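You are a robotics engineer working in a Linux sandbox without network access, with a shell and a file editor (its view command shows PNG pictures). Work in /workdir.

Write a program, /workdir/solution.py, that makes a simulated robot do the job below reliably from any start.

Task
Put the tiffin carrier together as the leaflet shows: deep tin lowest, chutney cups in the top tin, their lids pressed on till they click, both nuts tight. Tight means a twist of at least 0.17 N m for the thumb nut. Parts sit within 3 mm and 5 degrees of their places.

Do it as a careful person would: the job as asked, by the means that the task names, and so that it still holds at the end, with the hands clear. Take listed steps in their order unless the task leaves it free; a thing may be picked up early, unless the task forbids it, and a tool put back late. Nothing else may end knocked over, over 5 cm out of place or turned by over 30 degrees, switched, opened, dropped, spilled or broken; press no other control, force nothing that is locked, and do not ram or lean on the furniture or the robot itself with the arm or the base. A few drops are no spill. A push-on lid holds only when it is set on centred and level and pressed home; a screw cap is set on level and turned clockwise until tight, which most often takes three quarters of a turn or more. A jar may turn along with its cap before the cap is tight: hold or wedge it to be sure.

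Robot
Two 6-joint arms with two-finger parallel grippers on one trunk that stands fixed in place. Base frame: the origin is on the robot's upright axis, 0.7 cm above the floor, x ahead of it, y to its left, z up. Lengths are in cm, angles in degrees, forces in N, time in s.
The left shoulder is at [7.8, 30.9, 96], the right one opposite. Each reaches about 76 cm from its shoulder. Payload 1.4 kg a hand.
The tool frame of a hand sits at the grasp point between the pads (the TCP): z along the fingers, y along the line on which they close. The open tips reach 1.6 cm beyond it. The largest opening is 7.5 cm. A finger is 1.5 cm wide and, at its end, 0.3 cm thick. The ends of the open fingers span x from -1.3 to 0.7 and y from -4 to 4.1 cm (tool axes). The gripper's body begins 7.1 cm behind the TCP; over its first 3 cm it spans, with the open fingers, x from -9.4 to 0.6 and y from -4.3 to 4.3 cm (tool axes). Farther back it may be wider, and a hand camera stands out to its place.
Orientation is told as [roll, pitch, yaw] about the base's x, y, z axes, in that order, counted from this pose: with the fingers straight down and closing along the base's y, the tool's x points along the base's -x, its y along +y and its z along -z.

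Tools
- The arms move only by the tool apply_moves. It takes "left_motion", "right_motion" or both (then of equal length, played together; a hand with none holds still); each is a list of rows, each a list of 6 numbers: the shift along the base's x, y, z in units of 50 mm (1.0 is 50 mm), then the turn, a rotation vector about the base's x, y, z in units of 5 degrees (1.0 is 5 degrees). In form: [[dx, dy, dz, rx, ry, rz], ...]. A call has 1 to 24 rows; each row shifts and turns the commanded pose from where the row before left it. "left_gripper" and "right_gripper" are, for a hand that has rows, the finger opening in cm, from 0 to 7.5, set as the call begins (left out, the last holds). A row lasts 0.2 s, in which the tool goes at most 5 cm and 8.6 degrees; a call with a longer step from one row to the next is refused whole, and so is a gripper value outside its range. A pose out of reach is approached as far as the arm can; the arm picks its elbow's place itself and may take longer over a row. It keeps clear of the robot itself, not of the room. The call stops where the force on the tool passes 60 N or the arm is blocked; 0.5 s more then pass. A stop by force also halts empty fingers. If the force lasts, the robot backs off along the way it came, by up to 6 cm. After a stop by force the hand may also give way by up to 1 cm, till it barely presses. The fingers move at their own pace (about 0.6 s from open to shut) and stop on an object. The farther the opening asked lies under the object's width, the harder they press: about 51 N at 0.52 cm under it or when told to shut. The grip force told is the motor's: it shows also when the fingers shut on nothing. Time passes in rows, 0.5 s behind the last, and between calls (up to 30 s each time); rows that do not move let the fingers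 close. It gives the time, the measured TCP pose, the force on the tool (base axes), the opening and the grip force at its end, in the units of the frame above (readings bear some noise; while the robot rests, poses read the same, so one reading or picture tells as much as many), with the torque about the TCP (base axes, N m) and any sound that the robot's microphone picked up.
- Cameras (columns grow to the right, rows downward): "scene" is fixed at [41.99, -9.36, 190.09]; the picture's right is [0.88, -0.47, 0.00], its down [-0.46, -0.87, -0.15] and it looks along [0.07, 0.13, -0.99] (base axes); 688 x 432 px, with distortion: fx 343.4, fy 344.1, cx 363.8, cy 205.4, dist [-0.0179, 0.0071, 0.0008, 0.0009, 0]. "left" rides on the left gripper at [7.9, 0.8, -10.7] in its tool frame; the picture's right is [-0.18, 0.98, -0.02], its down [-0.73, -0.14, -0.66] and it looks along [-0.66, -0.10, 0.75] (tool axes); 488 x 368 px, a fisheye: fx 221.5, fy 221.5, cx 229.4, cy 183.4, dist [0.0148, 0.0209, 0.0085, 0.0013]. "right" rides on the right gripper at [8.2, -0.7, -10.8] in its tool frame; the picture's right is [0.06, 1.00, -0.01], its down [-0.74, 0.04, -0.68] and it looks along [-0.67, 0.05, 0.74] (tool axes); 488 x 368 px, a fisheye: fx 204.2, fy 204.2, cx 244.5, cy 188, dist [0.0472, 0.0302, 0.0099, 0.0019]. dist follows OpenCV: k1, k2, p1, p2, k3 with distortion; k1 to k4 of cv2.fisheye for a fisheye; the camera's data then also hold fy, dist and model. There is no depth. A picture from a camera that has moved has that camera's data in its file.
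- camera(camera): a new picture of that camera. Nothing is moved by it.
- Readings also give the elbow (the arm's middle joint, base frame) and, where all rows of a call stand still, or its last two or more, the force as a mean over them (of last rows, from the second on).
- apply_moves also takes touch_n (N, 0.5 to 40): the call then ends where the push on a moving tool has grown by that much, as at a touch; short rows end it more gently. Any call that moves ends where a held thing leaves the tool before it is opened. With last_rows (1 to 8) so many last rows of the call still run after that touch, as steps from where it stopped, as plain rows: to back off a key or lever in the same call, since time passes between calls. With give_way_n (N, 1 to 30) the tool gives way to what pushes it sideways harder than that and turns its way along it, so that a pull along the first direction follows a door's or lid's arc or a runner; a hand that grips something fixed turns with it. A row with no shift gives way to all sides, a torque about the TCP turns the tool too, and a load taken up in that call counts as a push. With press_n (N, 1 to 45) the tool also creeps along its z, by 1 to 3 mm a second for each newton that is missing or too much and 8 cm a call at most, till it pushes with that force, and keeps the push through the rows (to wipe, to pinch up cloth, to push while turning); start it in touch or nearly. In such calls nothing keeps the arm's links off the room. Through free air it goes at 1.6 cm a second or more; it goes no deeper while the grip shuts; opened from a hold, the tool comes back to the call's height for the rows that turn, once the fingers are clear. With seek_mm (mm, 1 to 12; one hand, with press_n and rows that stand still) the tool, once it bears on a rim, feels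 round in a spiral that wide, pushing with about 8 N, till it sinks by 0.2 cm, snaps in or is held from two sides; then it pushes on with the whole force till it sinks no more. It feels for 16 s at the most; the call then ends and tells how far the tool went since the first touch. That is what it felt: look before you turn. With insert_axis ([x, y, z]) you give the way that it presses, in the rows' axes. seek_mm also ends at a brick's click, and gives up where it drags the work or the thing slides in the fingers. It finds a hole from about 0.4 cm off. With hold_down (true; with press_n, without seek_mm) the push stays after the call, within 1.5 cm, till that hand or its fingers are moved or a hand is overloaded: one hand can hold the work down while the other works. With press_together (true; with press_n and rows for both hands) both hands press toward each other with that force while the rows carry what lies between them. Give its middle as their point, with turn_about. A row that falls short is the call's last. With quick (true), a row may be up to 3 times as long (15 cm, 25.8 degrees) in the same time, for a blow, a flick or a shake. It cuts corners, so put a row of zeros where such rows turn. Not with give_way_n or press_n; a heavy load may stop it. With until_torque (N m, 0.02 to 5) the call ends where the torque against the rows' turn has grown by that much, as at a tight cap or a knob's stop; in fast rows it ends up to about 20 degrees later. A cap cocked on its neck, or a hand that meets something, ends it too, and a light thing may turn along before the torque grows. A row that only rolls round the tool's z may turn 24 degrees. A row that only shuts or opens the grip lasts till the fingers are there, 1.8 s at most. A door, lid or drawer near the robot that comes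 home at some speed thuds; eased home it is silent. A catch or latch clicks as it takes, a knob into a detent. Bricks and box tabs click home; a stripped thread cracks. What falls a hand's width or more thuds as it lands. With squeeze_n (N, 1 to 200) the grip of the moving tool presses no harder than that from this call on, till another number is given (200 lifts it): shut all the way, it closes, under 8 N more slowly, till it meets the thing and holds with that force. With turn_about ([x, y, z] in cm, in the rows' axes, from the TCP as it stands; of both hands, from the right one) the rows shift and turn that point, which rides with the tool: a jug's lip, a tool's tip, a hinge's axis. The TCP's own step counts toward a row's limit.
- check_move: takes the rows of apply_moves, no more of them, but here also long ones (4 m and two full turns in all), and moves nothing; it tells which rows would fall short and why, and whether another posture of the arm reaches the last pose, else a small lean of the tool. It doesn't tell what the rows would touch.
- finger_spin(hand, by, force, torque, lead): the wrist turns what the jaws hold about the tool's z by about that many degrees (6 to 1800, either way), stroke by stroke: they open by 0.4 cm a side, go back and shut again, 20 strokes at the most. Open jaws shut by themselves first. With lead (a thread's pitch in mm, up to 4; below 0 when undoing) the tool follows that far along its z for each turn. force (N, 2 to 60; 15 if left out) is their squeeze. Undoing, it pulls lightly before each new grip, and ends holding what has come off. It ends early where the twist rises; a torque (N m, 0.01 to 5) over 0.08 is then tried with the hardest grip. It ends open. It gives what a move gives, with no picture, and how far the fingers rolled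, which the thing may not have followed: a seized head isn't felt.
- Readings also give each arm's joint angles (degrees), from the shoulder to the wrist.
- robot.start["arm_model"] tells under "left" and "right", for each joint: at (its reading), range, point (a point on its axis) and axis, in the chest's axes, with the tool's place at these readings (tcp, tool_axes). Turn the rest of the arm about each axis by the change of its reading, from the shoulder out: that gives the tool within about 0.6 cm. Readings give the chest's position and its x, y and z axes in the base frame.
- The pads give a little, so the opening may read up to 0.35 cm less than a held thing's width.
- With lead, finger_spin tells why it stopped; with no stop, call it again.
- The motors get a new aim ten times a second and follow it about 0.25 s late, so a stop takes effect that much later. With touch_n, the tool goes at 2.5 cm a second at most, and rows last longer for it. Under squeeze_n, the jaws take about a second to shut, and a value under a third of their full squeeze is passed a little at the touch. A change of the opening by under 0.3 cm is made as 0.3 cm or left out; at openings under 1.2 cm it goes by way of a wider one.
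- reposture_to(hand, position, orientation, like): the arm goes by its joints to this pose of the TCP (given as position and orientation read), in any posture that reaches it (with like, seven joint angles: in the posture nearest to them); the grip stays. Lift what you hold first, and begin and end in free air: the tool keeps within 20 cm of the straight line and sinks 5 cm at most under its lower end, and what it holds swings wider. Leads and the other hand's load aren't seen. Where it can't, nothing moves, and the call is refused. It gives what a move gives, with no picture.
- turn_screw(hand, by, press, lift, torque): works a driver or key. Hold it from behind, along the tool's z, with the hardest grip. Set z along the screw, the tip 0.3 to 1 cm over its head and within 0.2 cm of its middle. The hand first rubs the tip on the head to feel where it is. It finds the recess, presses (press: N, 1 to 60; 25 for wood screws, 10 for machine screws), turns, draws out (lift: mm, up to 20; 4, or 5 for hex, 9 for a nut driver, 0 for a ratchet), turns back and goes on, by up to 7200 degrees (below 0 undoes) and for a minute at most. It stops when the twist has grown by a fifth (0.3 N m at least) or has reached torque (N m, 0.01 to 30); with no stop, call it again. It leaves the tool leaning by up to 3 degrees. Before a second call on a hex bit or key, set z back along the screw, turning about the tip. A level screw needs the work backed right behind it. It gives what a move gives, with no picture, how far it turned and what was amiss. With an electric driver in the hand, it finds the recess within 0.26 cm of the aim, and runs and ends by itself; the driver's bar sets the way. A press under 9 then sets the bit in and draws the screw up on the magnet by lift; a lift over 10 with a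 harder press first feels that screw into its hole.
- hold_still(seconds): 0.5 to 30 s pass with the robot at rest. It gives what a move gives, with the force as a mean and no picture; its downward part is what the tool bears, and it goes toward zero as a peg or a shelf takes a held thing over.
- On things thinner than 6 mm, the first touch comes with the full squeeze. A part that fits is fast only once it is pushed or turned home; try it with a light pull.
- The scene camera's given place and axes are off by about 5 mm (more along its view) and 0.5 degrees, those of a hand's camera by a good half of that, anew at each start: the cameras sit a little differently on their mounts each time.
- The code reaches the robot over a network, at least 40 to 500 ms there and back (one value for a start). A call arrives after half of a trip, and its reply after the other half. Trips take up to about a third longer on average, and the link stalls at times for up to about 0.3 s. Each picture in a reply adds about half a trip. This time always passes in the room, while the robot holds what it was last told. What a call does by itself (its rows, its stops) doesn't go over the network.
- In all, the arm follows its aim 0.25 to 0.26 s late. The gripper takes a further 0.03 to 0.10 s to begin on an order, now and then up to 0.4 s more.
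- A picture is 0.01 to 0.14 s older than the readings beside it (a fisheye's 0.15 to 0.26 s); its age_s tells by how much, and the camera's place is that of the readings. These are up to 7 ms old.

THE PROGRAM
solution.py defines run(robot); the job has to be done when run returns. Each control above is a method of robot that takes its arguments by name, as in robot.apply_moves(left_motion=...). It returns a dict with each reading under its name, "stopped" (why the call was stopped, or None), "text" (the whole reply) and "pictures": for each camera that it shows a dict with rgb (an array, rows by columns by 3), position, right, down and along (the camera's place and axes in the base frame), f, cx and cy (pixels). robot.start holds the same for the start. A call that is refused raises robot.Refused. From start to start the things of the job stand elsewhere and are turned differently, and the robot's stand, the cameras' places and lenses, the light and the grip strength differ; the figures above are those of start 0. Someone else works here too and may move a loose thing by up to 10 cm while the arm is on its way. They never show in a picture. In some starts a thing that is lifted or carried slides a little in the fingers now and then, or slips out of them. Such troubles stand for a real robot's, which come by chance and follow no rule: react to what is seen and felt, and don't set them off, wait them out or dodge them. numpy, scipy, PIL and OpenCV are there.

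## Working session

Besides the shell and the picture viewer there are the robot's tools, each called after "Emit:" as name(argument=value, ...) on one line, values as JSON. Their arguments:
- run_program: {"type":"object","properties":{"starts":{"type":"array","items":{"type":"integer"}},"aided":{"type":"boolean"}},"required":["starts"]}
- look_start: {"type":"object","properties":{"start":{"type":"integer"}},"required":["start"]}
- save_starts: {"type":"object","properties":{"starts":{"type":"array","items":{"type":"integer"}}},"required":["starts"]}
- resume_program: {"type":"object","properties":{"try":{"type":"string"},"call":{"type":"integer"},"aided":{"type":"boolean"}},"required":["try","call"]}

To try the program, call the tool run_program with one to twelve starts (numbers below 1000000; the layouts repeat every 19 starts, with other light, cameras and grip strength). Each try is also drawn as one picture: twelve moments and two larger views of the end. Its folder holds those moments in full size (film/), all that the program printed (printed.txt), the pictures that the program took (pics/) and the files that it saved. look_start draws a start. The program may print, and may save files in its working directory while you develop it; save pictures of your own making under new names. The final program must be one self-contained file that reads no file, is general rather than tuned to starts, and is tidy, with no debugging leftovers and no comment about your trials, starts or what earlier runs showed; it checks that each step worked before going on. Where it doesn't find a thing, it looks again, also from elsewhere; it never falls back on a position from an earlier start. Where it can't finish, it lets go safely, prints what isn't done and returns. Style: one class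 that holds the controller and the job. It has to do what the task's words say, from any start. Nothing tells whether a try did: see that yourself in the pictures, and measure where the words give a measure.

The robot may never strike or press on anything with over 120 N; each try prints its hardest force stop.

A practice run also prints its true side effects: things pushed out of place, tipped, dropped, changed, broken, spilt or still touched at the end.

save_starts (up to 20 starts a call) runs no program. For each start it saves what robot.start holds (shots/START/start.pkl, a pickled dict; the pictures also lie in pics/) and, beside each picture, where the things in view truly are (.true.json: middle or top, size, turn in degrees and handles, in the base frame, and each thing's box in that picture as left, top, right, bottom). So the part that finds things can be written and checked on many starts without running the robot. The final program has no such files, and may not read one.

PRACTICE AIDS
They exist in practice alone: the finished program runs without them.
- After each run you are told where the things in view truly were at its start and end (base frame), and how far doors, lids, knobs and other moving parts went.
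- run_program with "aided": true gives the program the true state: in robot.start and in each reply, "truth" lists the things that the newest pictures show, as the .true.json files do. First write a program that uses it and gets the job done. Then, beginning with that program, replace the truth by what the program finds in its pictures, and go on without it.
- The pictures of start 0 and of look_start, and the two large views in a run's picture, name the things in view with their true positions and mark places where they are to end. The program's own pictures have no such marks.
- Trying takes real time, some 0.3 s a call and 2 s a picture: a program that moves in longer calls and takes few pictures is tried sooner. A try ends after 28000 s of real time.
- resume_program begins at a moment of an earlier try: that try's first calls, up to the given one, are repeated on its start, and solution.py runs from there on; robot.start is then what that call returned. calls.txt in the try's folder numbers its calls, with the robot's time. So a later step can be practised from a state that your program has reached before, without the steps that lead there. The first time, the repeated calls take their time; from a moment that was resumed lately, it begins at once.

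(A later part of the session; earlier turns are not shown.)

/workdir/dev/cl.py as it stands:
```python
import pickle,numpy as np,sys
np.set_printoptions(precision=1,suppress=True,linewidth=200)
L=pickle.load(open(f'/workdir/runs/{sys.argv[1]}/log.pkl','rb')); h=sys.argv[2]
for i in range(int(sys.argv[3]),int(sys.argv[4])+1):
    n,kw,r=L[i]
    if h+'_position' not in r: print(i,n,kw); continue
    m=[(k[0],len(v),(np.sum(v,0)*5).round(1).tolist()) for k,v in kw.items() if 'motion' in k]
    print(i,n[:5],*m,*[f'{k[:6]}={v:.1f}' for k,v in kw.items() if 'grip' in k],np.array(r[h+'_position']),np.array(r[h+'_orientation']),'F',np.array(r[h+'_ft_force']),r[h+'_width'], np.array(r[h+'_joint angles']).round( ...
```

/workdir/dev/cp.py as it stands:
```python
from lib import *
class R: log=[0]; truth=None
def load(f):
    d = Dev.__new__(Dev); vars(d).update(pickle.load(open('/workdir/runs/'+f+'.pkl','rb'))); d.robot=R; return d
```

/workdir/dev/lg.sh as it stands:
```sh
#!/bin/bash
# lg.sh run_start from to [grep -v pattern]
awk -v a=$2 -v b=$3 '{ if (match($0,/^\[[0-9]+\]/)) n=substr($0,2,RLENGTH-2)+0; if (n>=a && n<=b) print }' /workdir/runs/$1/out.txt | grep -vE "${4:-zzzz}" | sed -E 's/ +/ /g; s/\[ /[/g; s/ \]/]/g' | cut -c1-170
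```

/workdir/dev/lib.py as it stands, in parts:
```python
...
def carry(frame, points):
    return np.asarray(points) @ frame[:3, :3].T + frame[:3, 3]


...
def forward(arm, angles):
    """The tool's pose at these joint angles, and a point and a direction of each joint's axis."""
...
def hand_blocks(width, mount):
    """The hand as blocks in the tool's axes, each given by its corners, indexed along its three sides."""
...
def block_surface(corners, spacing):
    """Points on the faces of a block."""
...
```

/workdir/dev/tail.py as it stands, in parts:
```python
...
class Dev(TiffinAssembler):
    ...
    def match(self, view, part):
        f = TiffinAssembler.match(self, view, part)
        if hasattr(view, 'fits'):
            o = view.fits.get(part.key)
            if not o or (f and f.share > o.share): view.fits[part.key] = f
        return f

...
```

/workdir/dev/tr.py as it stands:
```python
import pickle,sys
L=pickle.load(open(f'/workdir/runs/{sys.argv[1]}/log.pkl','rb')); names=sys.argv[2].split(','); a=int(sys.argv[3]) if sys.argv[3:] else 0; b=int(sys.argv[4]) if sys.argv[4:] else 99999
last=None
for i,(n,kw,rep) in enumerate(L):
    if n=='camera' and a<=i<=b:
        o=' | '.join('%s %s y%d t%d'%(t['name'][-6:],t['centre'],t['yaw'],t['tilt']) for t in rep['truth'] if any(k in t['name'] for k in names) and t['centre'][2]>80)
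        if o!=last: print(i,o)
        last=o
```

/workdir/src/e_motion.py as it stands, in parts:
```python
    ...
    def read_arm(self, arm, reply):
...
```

```bash
cd /workdir/dev && export OMP_NUM_THREADS=1 && cat > t65.py <<'EOF'
from cp import *
import sys
from scipy.spatial import cKDTree
def pieces(d,arm):
    B=hand_blocks(arm.width,arm.mount); names=['f']*4+['body','neck','wrist','cam','stalk']; P={}
    for n,b in zip(names,B): P.setdefault(n,[]).append(carry(arm.reading,block_surface(b,1.0)))
    P={n:(np.vstack(v),0) for n,v in P.items()}
    J=forward(arm,arm.angles)[1]
    P['fore']=(np.linspace(J[2],J[3],30),4.5); P['upper']=(np.linspace(J[1],J[2],30),4.5)
    return P
def near(d):
    A,B=pieces(d,d.left),pieces(d,d.right)
    return sorted((round(cKDTree(a).query(b)[0].min()-ra-rb,1),m,n) for m,(a,ra) in A.items() for n,(b,rb) in B.items())[:3]
if __name__=='__main__':
  for run,calls in (('032_start90',(1536,1649,1768,1930,2000,2020,2060,2290,2390,2510,2780,2920,3185,3320,3495)),('032_start81',(1446,1551,1652,1817,1919,1990,2040,2085,2225))):
    d=load(run+'/cp_14'); L=pickle.load(open(f'/workdir/runs/{run}/log.pkl','rb'))
    for i in calls:
        while L[i][0]=='camera': i+=1
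        for a in d.arms: d.read_arm(a,L[i][2])
        print(i,*['%s %s-%s,'%x for x in near(d)],d.left.reading[:3,3].round(),d.left.angles.round(),d.right.angles.round())
    print(L[2020][2]['text'][-300:])
EOF
python3 t65.py | sed -E 's/ +/ /g'
```

```text
1536 9.3 f-stalk, 9.3 wrist-stalk, 9.9 f-wrist, [ 26. -4. 103.] [ 54. -2. 105. 33. 69. -25.] [ 21. 27. 86. 65. 89. 103.]
1649 6.5 stalk-fore, 7.3 wrist-stalk, 7.4 stalk-stalk, [22. -9. 97.] [67. 27. 74. 61. 90. -1.] [ 19. 23. 92. 62. 90. 106.]
1768 11.2 wrist-stalk, 13.2 f-stalk, 13.6 wrist-cam, [ 44. 5. 101.] [ 28. 32. 56. 77. 62. -69.] [ 21. 22. 92. 62. 94. 103.]
1930 5.6 wrist-fore, 6.4 f-stalk, 6.6 f-fore, [ 25. -6. 103.] [ 56. 0. 103. 33. 69. -25.] [ 26. 27. 86. 60. 82. -54.]
2000 5.8 wrist-fore, 6.1 f-stalk, 6.8 f-fore, [ 25. -6. 103.] [ 56. 0. 103. 33. 69. -25.] [ 26. 26. 86. 61. 83. -57.]
2020 3.1 wrist-fore, 5.1 cam-fore, 5.3 wrist-upper, [ 23. -12. 100.] [67. 18. 83. 45. 88. -4.] [ 26. 26. 84. 64. 83. -56.]
2060 4.2 f-wrist, 5.1 wrist-wrist, 6.3 f-cam, [ 23. -12. 100.] [67. 18. 83. 45. 88. -4.] [ 21. 20. 80. 78. 79. -99.]
2290 9.2 wrist-stalk, 9.4 body-stalk, 9.4 neck-stalk, [ 51. -1. 104.] [ 30. 34. 57. 47. 68. -27.] [15. 22. 93. 60. 90. 82.]
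2390 4.8 body-fore, 5.0 f-fore, 5.1 neck-fore, [ 28. -14. 113.] [63. 23. 53. 58. 86. -6.] [14. 21. 94. 60. 90. 81.]
2510 11.1 wrist-stalk, 12.9 f-stalk, 13.8 wrist-cam, [ 44. 2. 102.] [ 31. 40. 43. 82. 62. -68.] [14. 22. 94. 60. 90. 78.]
2780 4.6 body-fore, 4.7 neck-fore, 4.8 wrist-fore, [ 28. -14. 113.] [63. 24. 51. 58. 86. -6.] [13. 20. 93. 61. 90. 82.]
2920 13.9 wrist-stalk, 14.4 f-wrist, 14.9 f-stalk, [ 44. -1. 105.] [ 29. 39. 41. 80. 48. -67.] [12. 16. 97. 62. 91. 82.]
3185 5.4 wrist-upper, 7.0 neck-upper, 7.1 wrist-fore, [ 16. -11. 104.] [76. 33. 47. 82. 90. 1.] [ 9. 14. 101. 60. 90. 81.]
3320 14.0 wrist-stalk, 14.2 body-stalk, 14.2 neck-stalk, [ 50. -3. 106.] [ 32. 38. 45. 55. 65. -31.] [ 8. 10. 107. 59. 90. 84.]
3495 5.1 f-wrist, 6.1 body-wrist, 6.7 f-f, [ 35. -12. 102.] [ 50. 22. 78. 36. 70. -24.] [ 1. 2. 122. 38. 49. -66.]
ht_width: 2.41
right_grip_force: 26.0
right_joint angles: [26.0, 26.2, 0.0, 83.9, 63.7, 82.6, -56.5]
right_elbow: [18.29, -24.02, 119.69]
right joints allow a turn about the tool's z of: [0.0, -60.0]
chest position: [-0.01, 0.02, 96.01]
chest axes: [[1.0, 0.0, 0.0], [0.0, 1.0, 0.0], [0.0, 0.0, 1.0]]
1446 9.2 f-stalk, 9.4 wrist-stalk, 9.5 wrist-fore, [ 26. -5. 102.] [ 54. -1. 106. 32. 71. -22.] [ 21. 30. 85. 66. 88. 104.]
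1551 5.8 wrist-fore, 6.8 wrist-upper, 7.2 f-stalk, [ 24. -10. 99.] [67. 17. 86. 44. 92. 1.] [ 20. 29. 86. 66. 89. 107.]
1652 9.3 f-stalk, 9.3 wrist-stalk, 10.5 wrist-fore, [ 29. 0. 108.] [ 47. 15. 66. 81. 65. -56.] [ 20. 28. 88. 66. 89. 104.]
1817 6.7 wrist-stalk, 9.1 f-stalk, 9.1 f-wrist, [ 35. 5. 101.] [ 38. 7. 94. 52. 75. -30.] [ 27. 32. 82. 63. 82. -49.]
1919 6.9 stalk-fore, 7.0 stalk-upper, 8.5 fore-fore, [20. -5. 98.] [ 69. 22. 77. 81. 105. 98.] [ 27. 32. 80. 64. 83. -42.]
1990 6.9 stalk-fore, 6.9 stalk-upper, 8.6 fore-fore, [20. -5. 98.] [ 69. 22. 77. 81. 105. 98.] [ 27. 33. 78. 66. 83. -46.]
2040 8.2 f-wrist, 8.5 wrist-stalk, 9.1 body-stalk, [ 42. 4. 104.] [ 25. 27. 62. 71. 49. -66.] [ 26. 32. 81. 65. 83. -47.]
2085 8.3 f-wrist, 8.8 wrist-stalk, 9.5 wrist-fore, [ 42. 4. 104.] [ 25. 27. 62. 71. 49. -66.] [ 26. 32. 80. 66. 82. -45.]
2225 8.2 f-wrist, 8.8 wrist-stalk, 9.5 body-stalk, [ 42. 3. 104.] [ 26. 26. 64. 71. 49. -65.] [ 26. 27. 86. 63. 83. -45.]
t_width: 2.26
right_grip_force: 23.1
right_joint angles: [26.5, 32.4, 0.0, 78.8, 67.1, 82.3, -47.5]
right_elbow: [20.4, -22.81, 118.31]
right joints allow a turn about the tool's z of: [170.0, -70.0]
chest position: [-0.01, 0.01, 95.99]
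chest axes: [[1.0, 0.0, 0.0], [0.0, 1.0, 0.0], [0.0, 0.0, 1.0]]
```

```bash
cd /workdir/dev && export OMP_NUM_THREADS=1 && cat > t66.py <<'EOF'
# frozen moments: a hand commanded by >=1.5 cm or 8 deg in sum while its reading does not change and the force is small
from t65 import *
import glob,re
for f in sorted(glob.glob(f'/workdir/runs/{sys.argv[1]}*')):
    run=f.split('/')[-1]; d=load(run+'/cp_01'); L=pickle.load(open(f+'/log.pkl','rb')); out=[]
    for l in open(f+'/out.txt'):
        m=re.match(r'\[(\d+)\] +lower (\S+) of (\S+) in (\d+)',l)
        if 'STEP' in l: step=l.split()[2]
        if not m or int(m[4])<2: continue
        i=int(m[1]); h=[k.split('_')[0] for k in L[i][1] if 'motion' in k][0]
        for a in d.arms: d.read_arm(a,L[i][2])
        n=near(d)[0]
        al=[x for x in L[i][2]['text'].split('\n') if x.startswith(h+' joints allow')]
        fr=sum(1 for j in range(i-int(m[4])+4,i+1) if all(L[j-k][2][h+'_position']==L[j][2][h+'_position'] for k in range(1,5)))
        if n[0]<7.5 or fr>1: out.append('S%s %d d%.1f %s-%s n%s%s;'%(step,i,*n,m[4],' FROZEN%d'%fr if fr>1 else ''))
    print(run,*out[:22])
EOF
python3 t66.py 032
```

```text
032_start77 S3 233 d6.2 body-wrist n10; S3 262 d6.9 body-wrist n26; S3 379 d6.4 body-wrist n11; S3 404 d7.2 body-wrist n22; S4 482 d6.9 wrist-f n8; S4 514 d7.3 wrist-f n29; S5 577 d7.1 wrist-f n9; S5 604 d7.3 wrist-f n24; S5 611 d7.3 wrist-f n7; S9 962 d5.6 neck-stalk n7; S9 980 d5.4 neck-stalk n15; S9 988 d6.8 neck-stalk n3; S10 1083 d5.9 f-wrist n6; S10 1099 d6.1 f-wrist n13; S12 1340 d7.3 f-f n4; S12 1463 d6.4 body-wrist n8; S12 1485 d7.0 neck-stalk n19; S13 1537 d6.9 body-wrist n6; S13 1557 d6.7 body-wrist n17; S14 1604 d7.3 neck-stalk n2; S14 1634 d7.2 neck-stalk n27; S15 1877 d7.0 f-stalk n2;
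032_start78 S5 674 d7.4 wrist-f n25; S10 1104 d5.9 stalk-fore n6; S10 1120 d6.0 stalk-fore n13; S11 1207 d6.9 wrist-stalk n7; S11 1233 d6.9 f-stalk n23; S11 1258 d6.8 f-stalk n17; S12 1375 d7.4 wrist-f n7; S13 1456 d7.2 body-wrist n7; S15 1762 d7.0 stalk-fore n3; S15 1779 d7.0 stalk-stalk n14;
032_start79 S3 232 d6.3 wrist-f n10; S3 260 d6.9 wrist-f n25; S4 330 d6.9 wrist-f n10; S5 421 d7.3 wrist-f n8; S6 512 d5.9 stalk-stalk n8; S6 534 d5.4 stalk-stalk n19; S7 588 d7.3 f-wrist n8; S7 604 d7.2 f-wrist n13; S8 665 d7.0 fore-stalk n12; S9 738 d5.0 stalk-stalk n10; S9 762 d4.8 stalk-stalk n21; S10 849 d7.4 f-wrist n5; S10 867 d7.1 f-wrist n15; S11 958 d7.4 wrist-f n9; S12 1063 d7.2 stalk-wrist n6; S12 1084 d7.2 stalk-wrist n18; S13 1139 d5.8 neck-wrist n7; S13 1159 d5.1 neck-wrist n17;
032_start80 S3 237 d5.5 wrist-f n10; S3 260 d5.9 wrist-f n20; S4 332 d6.9 wrist-f n8; S5 428 d6.2 stalk-stalk n10; S5 450 d6.2 stalk-stalk n19; S6 507 d6.0 wrist-stalk n9; S6 528 d5.7 neck-stalk n18; S8 657 d6.1 wrist-f n9; S8 669 d6.0 wrist-f n9; S9 722 d5.9 neck-stalk n6; S9 749 d5.2 neck-stalk n24; S9 780 d5.5 neck-stalk n23; S10 859 d7.0 f-wrist n7; S10 873 d7.3 f-wrist n11; S12 1042 d6.9 wrist-f n7; S13 1119 d5.6 f-wrist n6; S13 1138 d6.2 f-wrist n16; S14 1215 d7.3 f-wrist n16; S15 1428 d6.7 f-wrist n3; S15 1445 d6.8 f-wrist n14;
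032_start81 S3 208 d4.7 wrist-f n11; S3 239 d5.2 wrist-f n28; S3 256 d7.0 wrist-f n17; S4 312 d5.9 wrist-f n10; S4 339 d6.9 wrist-f n24; S5 408 d4.8 wrist-f n9; S5 432 d5.4 wrist-f n21; S6 489 d6.0 neck-stalk n9; S6 508 d5.6 neck-stalk n16; S8 641 d6.6 f-wrist n10; S8 662 d6.7 wrist-fore n18; S12 1039 d5.0 wrist-wrist n7; S12 1059 d5.6 wrist-f n17; S13 1111 d5.0 neck-wrist n5; S13 1130 d5.0 neck-wrist n16; S15 1551 d5.8 wrist-fore n27; S15 1584 d5.8 wrist-fore n25; S15 1617 d6.1 wrist-fore n25; S15 1790 d6.7 wrist-stalk n4; S15 1817 d6.7 wrist-stalk n24; S15 1850 d6.8 wrist-stalk n25; S15 1882 d7.0 wrist-stalk n24;
032_start83 S3 199 d7.1 body-wrist n10; S4 299 d6.5 wrist-f n8; S4 331 d6.7 wrist-f n29; S4 361 d6.6 wrist-f n22; S4 412 d6.2 wrist-f n26; S5 562 d4.6 wrist-f n16; S5 601 d4.8 wrist-f n36; S5 622 d4.2 wrist-f n13; S5 633 d3.9 wrist-f n6; S5 667 d4.3 wrist-f n31; S5 762 d7.3 body-wrist n10; S9 1310 d5.7 wrist-stalk n5; S9 1332 d5.2 wrist-stalk n19; S10 1407 d7.2 wrist-stalk n6; S10 1426 d7.2 wrist-stalk n16; S12 1641 d7.2 wrist-f n28; S12 1673 d5.9 wrist-f n24; S12 1704 d5.3 wrist-f n23; S12 1748 d7.0 wrist-f n33;
032_start85 S3 261 d6.4 wrist-f n24; S4 335 d7.3 wrist-f n10; S4 380 d6.4 wrist-f n42; S4 417 d6.6 wrist-f n29; S4 455 d5.6 wrist-f n30; S4 469 d6.1 wrist-f n14; S5 554 d7.4 wrist-f n6; S6 611 d6.4 wrist-stalk n11; S6 629 d5.9 neck-stalk n15; S7 710 d7.3 f-wrist n20; S9 835 d5.6 wrist-stalk n5; S9 854 d5.0 wrist-stalk n16; S10 934 d7.2 f-wrist n6; S10 954 d7.1 f-wrist n17; S10 1221 d7.3 wrist-wrist n6; S11 1898 d6.7 wrist-f n8; S11 1915 d7.4 wrist-f n14; S11 2037 d7.0 wrist-f n8;
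032_start88 S3 180 d6.4 wrist-f n10; S3 207 d6.1 wrist-f n24; S5 377 d7.4 wrist-f n11; S5 401 d6.4 wrist-f n21; S5 403 d6.4 wrist-f n2; S6 459 d5.2 wrist-stalk n9; S6 473 d4.8 wrist-stalk n11; S7 748 d7.4 f-wrist n15; S8 802 d7.3 wrist-f n8; S9 876 d5.9 stalk-stalk n6; S9 895 d5.9 stalk-stalk n16; S10 973 d6.3 wrist-wrist n7; S10 992 d7.3 wrist-wrist n16; S11 1070 d6.9 wrist-f n8; S11 1089 d7.1 wrist-f n16; S12 1165 d7.4 wrist-wrist n7; S12 1185 d6.2 wrist-f n17; S13 1238 d6.3 body-wrist n6; S13 1257 d6.8 body-wrist n16; S15 1561 d6.1 stalk-stalk n25;Traceback (most recent call last):
  File "/workdir/dev/t66.py", line 14, in <module>
    fr=sum(1 for j in range(i-int(m[4])+4,i+1) if all(L[j-k][2][h+'_position']==L[j][2][h+'_position'] for k in range(1,5)))
  File "/workdir/dev/t66.py", line 14, in <genexpr>
    fr=sum(1 for j in range(i-int(m[4])+4,i+1) if all(L[j-k][2][h+'_position']==L[j][2][h+'_position'] for k in range(1,5)))
                                                  ~~~^^^^^^^^^^^^^^^^^^^^^^^^^^^^^^^^^^^^^^^^^^^^^^^^^^^^^^^^^^^^^^^^^^^^^^
  File "/workdir/dev/t66.py", line 14, in <genexpr>
    fr=sum(1 for j in range(i-int(m[4])+4,i+1) if all(L[j-k][2][h+'_position']==L[j][2][h+'_position'] for k in range(1,5)))
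                                                      ~~~~~~~~~^^^^^^^^^^^^^^^
KeyError: 'right_position'
```

```bash
cd /workdir/dev && python3 - <<'EOF'
import pickle,re,collections,glob
L=pickle.load(open('/workdir/runs/032_start90/log.pkl','rb'))
print([k for k in L[2020][2] if not k.startswith(('left_','right_','chest'))], L[2020][2]['stopped'])
c=collections.Counter(re.sub(r'[-\d.]+','',l)[:70] for e in L[1:] if e[0]!='camera' for l in e[2]['text'].split('\n') if not l.startswith(('left_','right_','chest','truth')))
print(c)
EOF
bash lg.sh 032_start81 1955 2095 "true|shut" | cut -c1-130; python3 cl.py 032_start81 right 1984 1998 | cut -c1-150 | sed -E 's/ +/ /g; s/apply //'
```

```text
['stopped', 'text', 'time_s', "right joints allow a turn about the tool's z of", 'truth', 'pictures'] None
Counter({'time_s: ': 3674, "right joints allow a turn about the tool's z of: [, ]": 2592, "left joints allow a turn about the tool's z of: [, ]": 1074, 'right hand out of reach, approached as far as the arm can: row  (row :': 47, 'left hand out of reach, approached as far as the arm can: row  (row : ': 4, 'heard: snap': 3})
[1956] lower 0.36 of 0.75 in 26 calls miss [0.08 -0.13] lag [0.18 -0.19 1.21]
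[1960] follow frame 0.48/1439 0.50/1464 0.50/1478 moved [-0.04 -0.14 0.] [0. 0. 0.5] 
[1960] follow nut 0.49/45 0.48/46 moved [0. -0. 0.] [0.1 -0.1 0.] 
[1960] seat error nut [0.25 0.38] z/s 16.09
[1966] lower -0.03 of 0.00 in 5 calls miss [0.04 0.01] lag [0.22 0.03 0.63]
[1969] follow nut 0.60/45 0.60/45 moved [0. 0. 0.01] [0.1 -0.1 0.] 
[1969] follow frame 0.52/1590 0.51/1615 moved [-0.05 -0.03 0.] [0. 0. 0.3] 
[1982] shake [-0.07 0.1 0.08]
[1986] shake [0.01 0.13 0.06]
[1991] shake [0. -0. -0.]
[1994] lower 0.17 of 0.75 in 25 calls miss [0.13 0.16] lag [0.41 0.32 1.97]
[1998] follow frame 0.51/1571 0.51/1585 moved [-0.04 -0.03 0.] [0. 0. 0.1] 
[1998] follow nut 0.59/45 0.60/45 moved [0. -0. 0.] [0. -0.1 0.] 
[1998] seat error nut [0.74 1.8] z/s 17.58
[2004] follow nut 0.53/45 0.53/45 moved [0. 0. 0.] [0.1 -0.1 0.] 
[2004] follow frame 0.51/1757 0.51/1730 moved [0.05 0.03 0.] [0. -0. 0.1] 
[2010] lower 0.00 of 0.00 in 6 calls miss [0.05 0.05] lag [0.39 0.38 1.41]
[2013] follow nut 0.59/45 0.59/45 moved [0.01 -0. 0.] [0.1 -0.1 0.] 
[2013] follow frame 0.48/1720 0.49/1704 0.47/1742 moved [0.04 -0.06 -0.] [-0. -0. 0.1] 
[2031] shake [0.01 -0. 0.03]
[2034] shake [0.04 0.01 0.05]
[2038] shake [0. -0.05 0.]
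[2041] lower 0.34 of 0.75 in 28 calls miss [0.07 -0.15] lag [0.46 0.16 2.62]
[2045] follow frame 0.22/1676 0.35/1708 0.35/1725 moved [-0.59 -0.16 0.] [0. -0. 0.9] 
[2045] follow nut 0.39/45 0.44/45 moved [0. 0.01 0.] [-0.2 0.1 0.] 
[2045] seat error nut [0.55 1.43] z/s 17.20
[2053] lower 0.06 of 0.00 in 7 calls miss [0.09 0.01] lag [0.38 0.35 1.58]
[2056] follow nut 0.41/45 0.43/45 0.48/45 0.42/45 moved [-0. 0. 0.01] [-0.2 0. -0.] 
[2056] follow frame 0.37/1771 0.37/1641 0.33/1698 moved [0.02 -0.04 0.] [0. -0. -0.1] 
[2068] shake [0.16 0.06 0.04]
[2077] shake [-0.04 -0.06 0.03]
[2081] shake [-0.38 0.27 -0.14]
[2088] lower -0.35 of 0.75 in 32 calls miss [-0.11 0.08] lag [0.37 0.95 2.99]
[2092] follow frame 0.24/1812 0.39/1793 0.38/1838 moved [-0.56 -0.66 0.] [0. -0. -2.1] 
[2092] follow nut 0.46/45 0.52/45 moved [0. 0.02 0.02] [-0.4 0.2 0.] 
[2092] seat error nut [1.23 2.25] z/s 18.05
Setback: the nut does not go into its place
1984 ('r', 1, [0.0, 0.0, -0.2, 0.1, -0.2, 0.0]) [ 41.5 -13.3 90.1] [ 4. -6.5 71.9] F [ 0.3 1.1 -0.6] 2.26 
1985 ('r', 1, [0.0, 0.0, -0.2, 0.0, 0.0, 0.0]) [ 41.5 -13.3 90.1] [ 4. -6.5 71.9] F [1.7 0.5 1.6] 2.26 
1986 ('r', 16, [0.0, 0.0, 0.5, 0.0, 0.0, 0.0]) [ 41.5 -13.2 90.2] [ 4. -6.5 72.1] F [-1.3 -0.6 -0.4] 2.26 
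1987 ('r', 1, [-0.0, -0.1, 0.0, 0.1, -0.1, -0.1]) [ 41.6 -13.2 90.1] [ 3.8 -6.7 72.1] F [2. 1. 0.7] 2.26 
1988 ('r', 1, [-0.1, -0.1, -0.2, 0.0, 0.0, -0.1]) [ 41.6 -13.2 90.1] [ 3.7 -6.8 72.1] F [2.6 1.1 2.6] 2.26 
1989 ('r', 1, [0.0, 0.0, -0.2, 0.0, 0.0, 0.0]) [ 41.6 -13.2 90.1] [ 3.7 -6.8 72.1] F [3. 1.5 4.8] 2.26 
1990 ('r', 1, [0.0, 0.0, -0.2, 0.0, 0.0, 0.0]) [ 41.6 -13.2 90.1] [ 3.7 -6.8 72.1] F [4. 1.5 5.6] 2.26 
1991 ('r', 16, [0.0, 0.0, 0.5, 0.0, 0.0, -0.0]) [ 41.6 -13.2 90.1] [ 3.6 -6.8 72.1] F [2.9 1.2 6.1] 2.26 
1992 ('r', 1, [-0.1, -0.1, -0.2, -0.0, 0.1, -0.1]) [ 41.6 -13.2 90.1] [ 3.6 -6.8 72.1] F [4.2 1.6 5.4] 2.26 
1993 ('r', 1, [0.0, 0.0, -0.2, 0.0, 0.0, 0.0]) [ 41.6 -13.2 90.1] [ 3.6 -6.8 72.1] F [3.3 1.9 5.2] 2.26 
1994 ('r', 1, [0.0, 0.0, -0.2, 0.0, 0.0, 0.0]) [ 41.6 -13.2 90.1] [ 3.6 -6.8 72.1] F [4.6 1.6 5.3] 2.26 
1995 ('r', 1, [0.4, 0.3, 2.0, -0.2, -0.3, 0.2]) [ 41.9 -13. 91.5] [ 3.7 -6.7 72.1] F [-2.8 -1.7 -2.4] 2.26 
1996 ('l', 1, [0.0, 0.0, 0.0, 0.0, 0.0, 0.0]) [ 41.9 -13. 91.5] [ 3.7 -6.7 72.1] F [-1.1 -1.2 -1.4] 2.26 
1997 camera {'camera': 'left'}
1998 camera {'camera': 'right'}
```

```bash
cd /workdir/dev && python3 - <<'EOF'
import pickle,re,collections,glob
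for f in sorted(glob.glob('/workdir/runs/03[02]*')):
    L=pickle.load(open(f+'/log.pkl','rb')); o=[(i,l) for i,e in enumerate(L) if e[0]=='apply_moves' for l in e[2]['text'].split('\n') if 'out of reach' in l]
    if o: print(f[-11:],len(o),[i for i,l in o][:14],'\n   ',o[0][1][:330])
EOF
```

```text
030_start68 1 [1410] 
    left hand out of reach, approached as far as the arm can: row 3 (row 3: joint 4 at its end (1 is at the shoulder); short by 0.8 cm and 0.0 degrees)
030_start74 1 [1925] 
    left hand out of reach, approached as far as the arm can: row 4 (row 4: joint 4 at its end (1 is at the shoulder); short by 0.6 cm and 0.0 degrees)
032_start81 6 [1912, 1915, 1949, 1953, 1986, 1991] 
    right hand out of reach, approached as far as the arm can: row 1 (row 1: the arm would meet the other arm; short by 0.3 cm and 0.0 degrees)
032_start90 51 [2004, 2028, 2047, 2048, 2049, 2054, 2055, 2069, 2070, 2071, 2104, 2105, 2107, 2108] 
    left hand out of reach, approached as far as the arm can: row 4 (row 4: the arm would meet the other arm; short by 0.7 cm and 2.0 degrees)
```

```bash
cd /workdir/dev && export OMP_NUM_THREADS=1 && cat > t67.py <<'EOF'
# peak force of each press
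import pickle,sys,glob,numpy as np
for f in sorted(sum([glob.glob(f'/workdir/runs/{r}*') for r in sys.argv[1:]],[])):
    L=pickle.load(open(f+'/log.pkl','rb')); out=[]; pk=None
    for i,(n,kw,r) in enumerate(L):
        if n!='apply_moves': continue
        h=[k.split('_')[0] for k in kw if 'motion' in k][0]; F=r[h+'_ft_force'][2]
        if r[h+'_width']<0.15 and F>9 and (pk is None or F>pk[0]): pk=(F,i,h[0],r[h+'_position'][0],r[h+'_position'][1])
        if r.get('heard')=='snap' or pk and F<5:
            out.append(('%.0fN@%d%s(%.0f,%.0f)'%pk if pk else '@%d'%i)+('+' if r.get('heard') else '')); pk=None
    print(f[-11:],*out)
EOF
python3 t67.py 029 030 032 | cut -c1-420; bash lg.sh 032_start85 950 1080 "shut|follow|lower" | cut -c1-150
```

```text
029_start39 15N@1019r(47,-10)+ 14N@1115r(52,-8)+ 19N@1208r(51,-14)+
029_start40 21N@1194r(41,-4)+ 25N@1483r(46,-3)+ 32N@1577r(45,-8)+
029_start41 19N@905l(43,-1)+ 21N@1021l(48,2)+ 15N@1159r(48,-2)+
029_start42 34N@859r(40,-5)+ 28N@1985r(45,-2)+ 30N@2081r(45,-8)+
029_start47 28N@1817r(49,-5)+ 22N@1918r(54,-2)+ 22N@2081r(54,-8)+
029_start50 22N@1459l(47,1)+ 18N@1975l(52,3)+ 20N@2075r(52,-1)+
029_start52 34N@1535r(38,-5)+ 30N@1661r(44,-3)+ 34N@1766r(43,-9)+
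029_start53 32N@1718r(40,-6)+ 36N@1984r(46,-5)+ 33N@2086r(44,-10)+
030_start57 26N@841r(48,-4)+ 29N@944r(53,-1)+ 34N@1047r(52,-7)+
030_start63 29N@932l(43,6)+ 32N@1039l(47,10)+ 27N@1139l(48,4)+
030_start65 34N@840l(41,-1)+ 33N@949l(46,2)+ 34N@1060r(46,-3)+
030_start67 20N@781r(42,-3)+ 20N@885r(47,-1)+ 22N@992r(47,-6)+
030_start68 @838+ @927+ 10N@1022r(50,-7)+
030_start70 31N@811l(40,-1)+ 32N@917l(45,1)+ 32N@1021r(46,-4)+
030_start73 34N@746l(40,11)+ 30N@842l(44,15)+ 32N@977l(46,10)+
030_start74 @901+ @1380+ @1534+
030_start75 34N@824l(40,5)+ 34N@1008l(45,8)+ 32N@1140l(46,3)+
032_start77 22N@1042r(46,-11)+ 21N@1131r(51,-9)+ 27N@1229r(50,-15)+
032_start78 23N@1063r(39,-6)+ 33N@1163r(44,-4)+ 22N@1331r(44,-9)+
032_start79 34N@804l(43,0)+ 34N@906l(48,3)+ 34N@1019r(48,-2)+
032_start80 @810+ 9N@904r(45,-1)+ 12N@995r(44,-6)+
032_start81 35N@786r(41,-4)+ 16N@883r(46,-3)+ 28N@993r(45,-8)+
032_start83 16N@1363r(52,-13)+ 21N@1460r(57,-12)+ 31N@1565r(56,-18)+
032_start85 30N@892r(48,-4)+ 30N@997l(52,-0) 28N@1141l(52,0) 27N@1291l(52,-0)+ 32N@1397r(53,-6) 35N@1534r(53,-6) @1536+ 35N@1672r(53,-6) 38N@1814r(53,-6) 38N@1953r(53,-6) 33N@2089r(53,-6)
032_start88 21N@927l(47,1)+ 19N@1024l(52,3)+ 16N@1121r(51,-2)+
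032_start90 19N@796r(41,-4)+ 12N@1002r(46,-2)+ 17N@1098r(45,-7)+
032_start91
[958] seat error cup lid [0.28 0.04] z/s 13.00
[958] cup lid true [53.2, -0.2, 87.1] -149.0 1 err [-0.21 -0.01 0.38] yaw -13.1 tilt 1.2
[958] frame true [51.4, -3.2, 81.5] -87.0 0 err [-0.2 -0.02 0.38] yaw 0.0 tilt 0.1
[965] seat error cup lid [0.14 -0.01] z/s 12.95
[965] cup lid true [53.2, -0.2, 87.1] -149.0 0 err [-0.32 -0.01 0.33] yaw -13.2 tilt 0.4
[965] frame true [51.4, -3.2, 81.5] -87.0 0 err [-0.2 0.03 0.38] yaw 0.0 tilt 0.1
[965] seat error cup lid [0.14 -0.01] z/s 12.95
[965] cup lid true [53.2, -0.2, 87.1] -149.0 0 err [-0.32 -0.01 0.33] yaw -13.2 tilt 0.4
[965] frame true [51.4, -3.2, 81.5] -87.0 0 err [-0.2 0.03 0.38] yaw 0.0 tilt 0.1
Setback: a cup lid does not click
[1039] seat error cup lid [0.15 0.02] z/s 12.98
[1039] cup lid true [53.2, -0.2, 87.1] -149.0 0 err [-0.33 -0.02 0.38] yaw -13.5 tilt 0.8
[1039] frame true [51.4, -3.2, 81.5] -87.0 0 err [-0.22 0. 0.4] yaw -0.1 tilt 0.1
[1039] seat error cup lid [0.15 0.02] z/s 12.98
[1039] cup lid true [53.2, -0.2, 87.1] -149.0 0 err [-0.33 -0.02 0.38] yaw -13.5 tilt 0.8
[1039] frame true [51.4, -3.2, 81.5] -87.0 0 err [-0.22 0. 0.4] yaw -0.1 tilt 0.1
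[1039] plan cup lid 8 right cost 4.3 tilt 43 0.3s
```

```bash
cd /workdir/dev && python3 cl.py 032_start85 right 1518 1537 j | cut -c1-190 | sed -E 's/ +/ /g; s/apply //'; python3 tr.py 032_start85 "cup lid" 1490 1700 | sed -E 's/ [^|]*\[(48|53.2)[^|]*//g' | cut -c1-150; bash lg.sh 032_start85 1537 1600 "follow|lower|true|discover"
```

```text
1518 ('r', 1, [0.0, 0.0, -0.2, 0.2, -0.2, 0.0]) [53.5 -5.8 89.5] [ -1.2 -23.1 43.7] F [0.9 0.3 0.7] 0.0 [ 26. 52. 0. 49. 56. 84. -16.]
1519 ('r', 1, [0.0, 0.0, -0.2, 0.0, -0.1, 0.0]) [53.6 -5.8 89.4] [ -1.3 -23.6 43.7] F [2.6 1.2 1.7] 0.0 [ 26. 52. 0. 51. 55. 84. -16.]
1520 ('r', 2, [-0.5, -0.4, -1.3, -1.0, 1.7, -0.5]) [53.6 -5.8 89.3] [ -1.3 -23.6 43.5] F [1.3 0.8 3.5] 0.0 [ 26. 51. 0. 51. 55. 84. -16.]
1521 ('r', 2, [-0.6, -0.3, -1.2, -1.1, 2.1, -0.0]) [53.6 -6. 89.2] [ -1.3 -23.7 43.3] F [-6.7 -4.1 3.7] 0.0 [ 26. 51. 0. 52. 54. 84. -16.]
1522 ('r', 2, [-0.7, -0.4, -1.1, -1.1, 2.1, -0.0]) [53.6 -5.8 89.2] [ -1.4 -23.6 43.6] F [2.5 1.4 8.9] 0.0 [ 26. 51. 0. 52. 54. 85. -16.]
1523 ('r', 2, [-0.7, -0.4, -1.1, -1.1, 2.1, -0.0]) [53.5 -5.8 89.1] [ -1.3 -23.5 43.6] F [-4.1 -1.2 9.3] 0.0 [ 26. 51. 0. 52. 54. 85. -16.]
1524 ('r', 2, [-0.7, -0.4, -1.0, -1.1, 2.1, -0.0]) [53.5 -5.9 89. ] [ -1.3 -23.6 43.5] F [ 3.2 0.9 13.4] 0.0 [ 26. 51. 0. 52. 54. 84. -16.]
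1525 ('r', 2, [-0.7, -0.4, -1.0, -1.1, 2.1, -0.0]) [53.5 -6. 89. ] [ -1.2 -23.3 43.3] F [-2.8 -0.7 15.1] 0.0 [ 26. 52. 0. 52. 54. 84. -16.]
1526 ('r', 2, [-0.8, -0.4, -1.0, -1.1, 2.1, -0.0]) [53.5 -6. 88.9] [ -1.1 -23.1 43.2] F [ 2.5 1.1 17.2] 0.0 [ 26. 52. 0. 51. 55. 84. -16.]
1527 ('r', 2, [-0.8, -0.4, -0.9, -1.1, 2.1, -0.0]) [53.3 -6. 88.8] [ -0.9 -22.6 43.3] F [-3.5 -2. 18.5] 0.0 [ 26. 52. 0. 51. 55. 84. -16.]
1528 ('r', 2, [-0.8, -0.4, -0.9, -1.1, 2.1, -0.0]) [53.2 -5.9 88.7] [ -0.9 -22.5 43.5] F [-1.7 -1.7 20.3] 0.0 [ 26. 52. 0. 51. 55. 84. -16.]
1529 ('r', 2, [-0.8, -0.4, -0.9, -1.1, 2.1, -0.0]) [53.1 -6. 88.5] [ -0.6 -22.2 43.3] F [-3.7 -1.4 23.2] 0.0 [ 26. 52. 0. 51. 55. 84. -16.]
1530 ('r', 2, [-0.8, -0.4, -0.8, -1.1, 2.1, -0.0]) [53.1 -6.1 88.2] [ -0.4 -21.8 43.1] F [-0.1 -0.3 25.4] 0.0 [ 26. 52. 0. 51. 55. 84. -16.]
1531 ('r', 2, [-0.8, -0.4, -0.8, -1.1, 2.1, -0.0]) [53. -6.1 87.9] [ -0.3 -21.7 43. ] F [ 1.5 0.4 27.6] 0.0 [ 26. 52. 0. 52. 55. 84. -16.]
1532 ('r', 2, [-0.8, -0.4, -0.7, -1.1, 2.1, -0.0]) [53. -6. 87.9] [ -0.1 -21.5 43.1] F [ 2.9 0.4 30.4] 0.0 [ 26. 53. 0. 52. 55. 84. -16.]
1533 ('r', 2, [-0.9, -0.4, -0.7, -1.1, 2.1, -0.0]) [52.9 -6. 87.8] [ -0.1 -21.3 43.1] F [-5.2 -2.8 31.7] 0.0 [ 27. 53. 0. 52. 55. 84. -16.]
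1534 ('r', 2, [-0.9, -0.4, -0.7, -1.1, 2.1, -0.0]) [52.9 -6.1 87.8] [ -0.1 -21.4 43. ] F [ 0.9 0.9 35.2] 0.0 [ 26. 52. 0. 52. 55. 84. -16.]
1535 ('r', 16, [11.4, 5.9, 13.9, 16.3, -30.8, 0.3]) [53.8 -6. 89.3] [ -0.9 -24.2 43.1] F [-8.2 -3.6 -1.1] 0.0 [ 26. 51. 0. 52. 54. 84. -16.]
1536 ('r', 8, [0.0, 0.0, 4.0, 0.0, 0.0, 0.0]) [53.7 -5.8 93.2] [ -0.9 -24.2 43.4] F [-4.9 -2.7 -1.4] 0.0 [ 26. 53. 0. 39. 64. 84. -16.]
1537 ('l', 1, [0.0, 0.0, 0.0, 0.0, 0.0, 0.0]) left_g=7.5 [53.7 -5.8 93.2] [ -0.9 -24.2 43.4] F [-2.5 -0.8 -2.1] 0.0 [ 26. 53. 0. 39. 64. 84. -16.]
1499|| up lid [53.4, -6.0, 87.1] y-49 t2
1506|| up lid [53.4, -6.0, 87.1] y-49 t0
1541|| up lid [53.5, -5.9, 87.1] y-49 t0
1603|| up lid [53.3, -5.8, 90.0] y-49 t1
1607||
1617||
1635|| up lid [53.5, -6.0, 87.1] y-50 t1
1642|| up lid [53.5, -5.9, 87.1] y-50 t0
1679|| up lid [53.5, -5.9, 87.1] y-50 t0
[1576] seat error cup lid [0.24 0.03] z/s 12.92
[1576] seat error cup lid [0.24 0.03] z/s 12.92
[1576] plan cup lid 7 left cost 4.7 tilt 43 0.3s
[1600] shut 4.44 10.4
```

```bash
cd /workdir/dev && python3 tr.py 032_start85 "cup" 1500 1650 | sed -E 's/[^|]*\[(48|53.2, -0)[^|]*\|?//g' | cut -c1-150; python3 - <<'EOF'
import pickle
L=pickle.load(open('/workdir/runs/032_start85/log.pkl','rb'))
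print([(i,L[i][2]['time_s']) for i in range(1531,1538)])
EOF
python3 tr.py 032_start85 "cup" 950 1300 | sed -E 's/[^|]*\[(48|53.[4-6], -[56])[^|]*\|?//g' | cut -c1-150
```

```text
1500 ey cup [53.4, -6.0, 85.5] y-83 t0 | up lid [53.4, -6.0, 87.1] y-49 t2
1506 ey cup [53.4, -6.0, 85.5] y-83 t0 | up lid [53.4, -6.0, 87.1] y-49 t0
1541 ey cup [53.5, -5.9, 85.5] y-83 t0 | up lid [53.5, -5.9, 87.1] y-49 t0
 up lid [53.5, -5.9, 87.1] y-49 t0
 up lid [53.5, -5.9, 87.1] y-49 t0
 up lid [53.5, -5.9, 87.1] y-49 t0
1569 ey cup [53.5, -5.9, 85.5] y-83 t0 | up lid [53.5, -5.9, 87.1] y-49 t0
1576 ey cup [53.5, -5.9, 85.5] y-83 t0 | up lid [53.5, -5.9, 87.1] y-49 t0
1603 ey cup [53.2, -5.8, 88.4] y-82 t1 | up lid [53.3, -5.8, 90.0] y-49 t1
1607 ey cup [53.2, -5.7, 88.8] y-83 t1 | up lid [53.2, -5.7, 90.4] y-50 t1
1617 ey cup [53.2, -5.7, 87.3] y-84 t1 | up lid [53.2, -5.7, 88.9] y-50 t1
1635 ey cup [53.4, -6.0, 85.6] y-84 t1 | up lid [53.5, -6.0, 87.1] y-50 t1
1636 ey cup [53.4, -6.0, 85.6] y-84 t1 | up lid [53.5, -6.0, 87.1] y-50 t1
1642 ey cup [53.4, -6.0, 85.5] y-84 t0 | up lid [53.5, -5.9, 87.1] y-50 t0
[(1531, 2239.5), (1532, 2240.9), (1533, 2242.3), (1534, 2243.7), (1535, 2248.0), (1536, 2250.6), (1537, 2252.0)]
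 ey cup [53.1, -0.2, 85.5] y-166 t0 | up lid [53.2, -0.2, 87.1] y-149 t1
 ey cup [53.1, -0.2, 85.5] y-166 t0 | up lid [53.2, -0.2, 87.1] y-149 t0
 ey cup [53.1, -0.2, 85.5] y-166 t0 | up lid [53.2, -0.2, 87.1] y-149 t0
 ey cup [53.1, -0.2, 85.5] y-166 t0 | up lid [53.2, -0.2, 87.1] y-149 t0
 ey cup [53.1, -0.2, 85.5] y-166 t0 | up lid [53.2, -0.2, 87.1] y-149 t0
 ey cup [53.1, -0.2, 85.5] y-166 t0 | up lid [53.2, -0.2, 87.1] y-149 t0
 ey cup [53.1, -0.2, 85.5] y-166 t0 | up lid [53.2, -0.2, 87.1] y-149 t0
 ey cup [53.1, -0.3, 85.5] y-164 t0 | up lid [53.1, -0.4, 90.2] y-150 t1
 ey cup [53.1, -0.3, 85.5] y-164 t0 | up lid [53.1, -0.6, 90.6] y-157 t0
 ey cup [53.1, -0.3, 85.5] y-164 t0 | up lid [52.9, -0.5, 88.5] y-158 t0
 ey cup [53.2, -0.2, 85.5] y-164 t0 | up lid [53.2, -0.1, 87.1] y-157 t0
 ey cup [53.2, -0.2, 85.5] y-164 t0 | up lid [53.2, -0.2, 87.1] y-158 t0
 ey cup [53.2, -0.2, 85.5] y-164 t0 | up lid [53.2, -0.2, 87.1] y-157 t0
 ey cup [53.2, -0.2, 85.5] y-164 t0 | up lid [53.2, -0.2, 87.1] y-157 t0
 ey cup [53.2, -0.2, 85.5] y-164 t0 | up lid [53.2, -0.2, 87.1] y-157 t0
 ey cup [53.2, -0.2, 85.5] y-164 t0 | up lid [53.2, -0.2, 87.1] y-157 t0
 ey cup [53.2, -0.2, 85.5] y-164 t0 | up lid [53.2, -0.2, 87.1] y-157 t0
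 ey cup [53.1, -0.3, 85.5] y-164 t0 | up lid [53.1, -0.3, 90.3] y-157 t1
 ey cup [53.1, -0.3, 85.5] y-164 t0 | up lid [53.1, -0.3, 90.5] y-157 t1
 ey cup [53.1, -0.3, 85.5] y-164 t0 | up lid [53.0, -0.4, 88.7] y-156 t0
 ey cup [53.2, -0.2, 85.5] y-163 t0 | up lid [53.2, -0.2, 87.1] y-156 t0
 ey cup [53.2, -0.2, 85.5] y-163 t0 | up lid [53.2, -0.2, 87.1] y-156 t0
 ey cup [53.2, -0.2, 85.5] y-163 t0 | up lid [53.2, -0.2, 87.1] y-157 t0
 ey cup [53.2, -0.2, 85.5] y-163 t0 | up lid [53.2, -0.2, 87.1] y-157 t0
 up lid [53.1, -0.2, 87.0] y-157 t0
```

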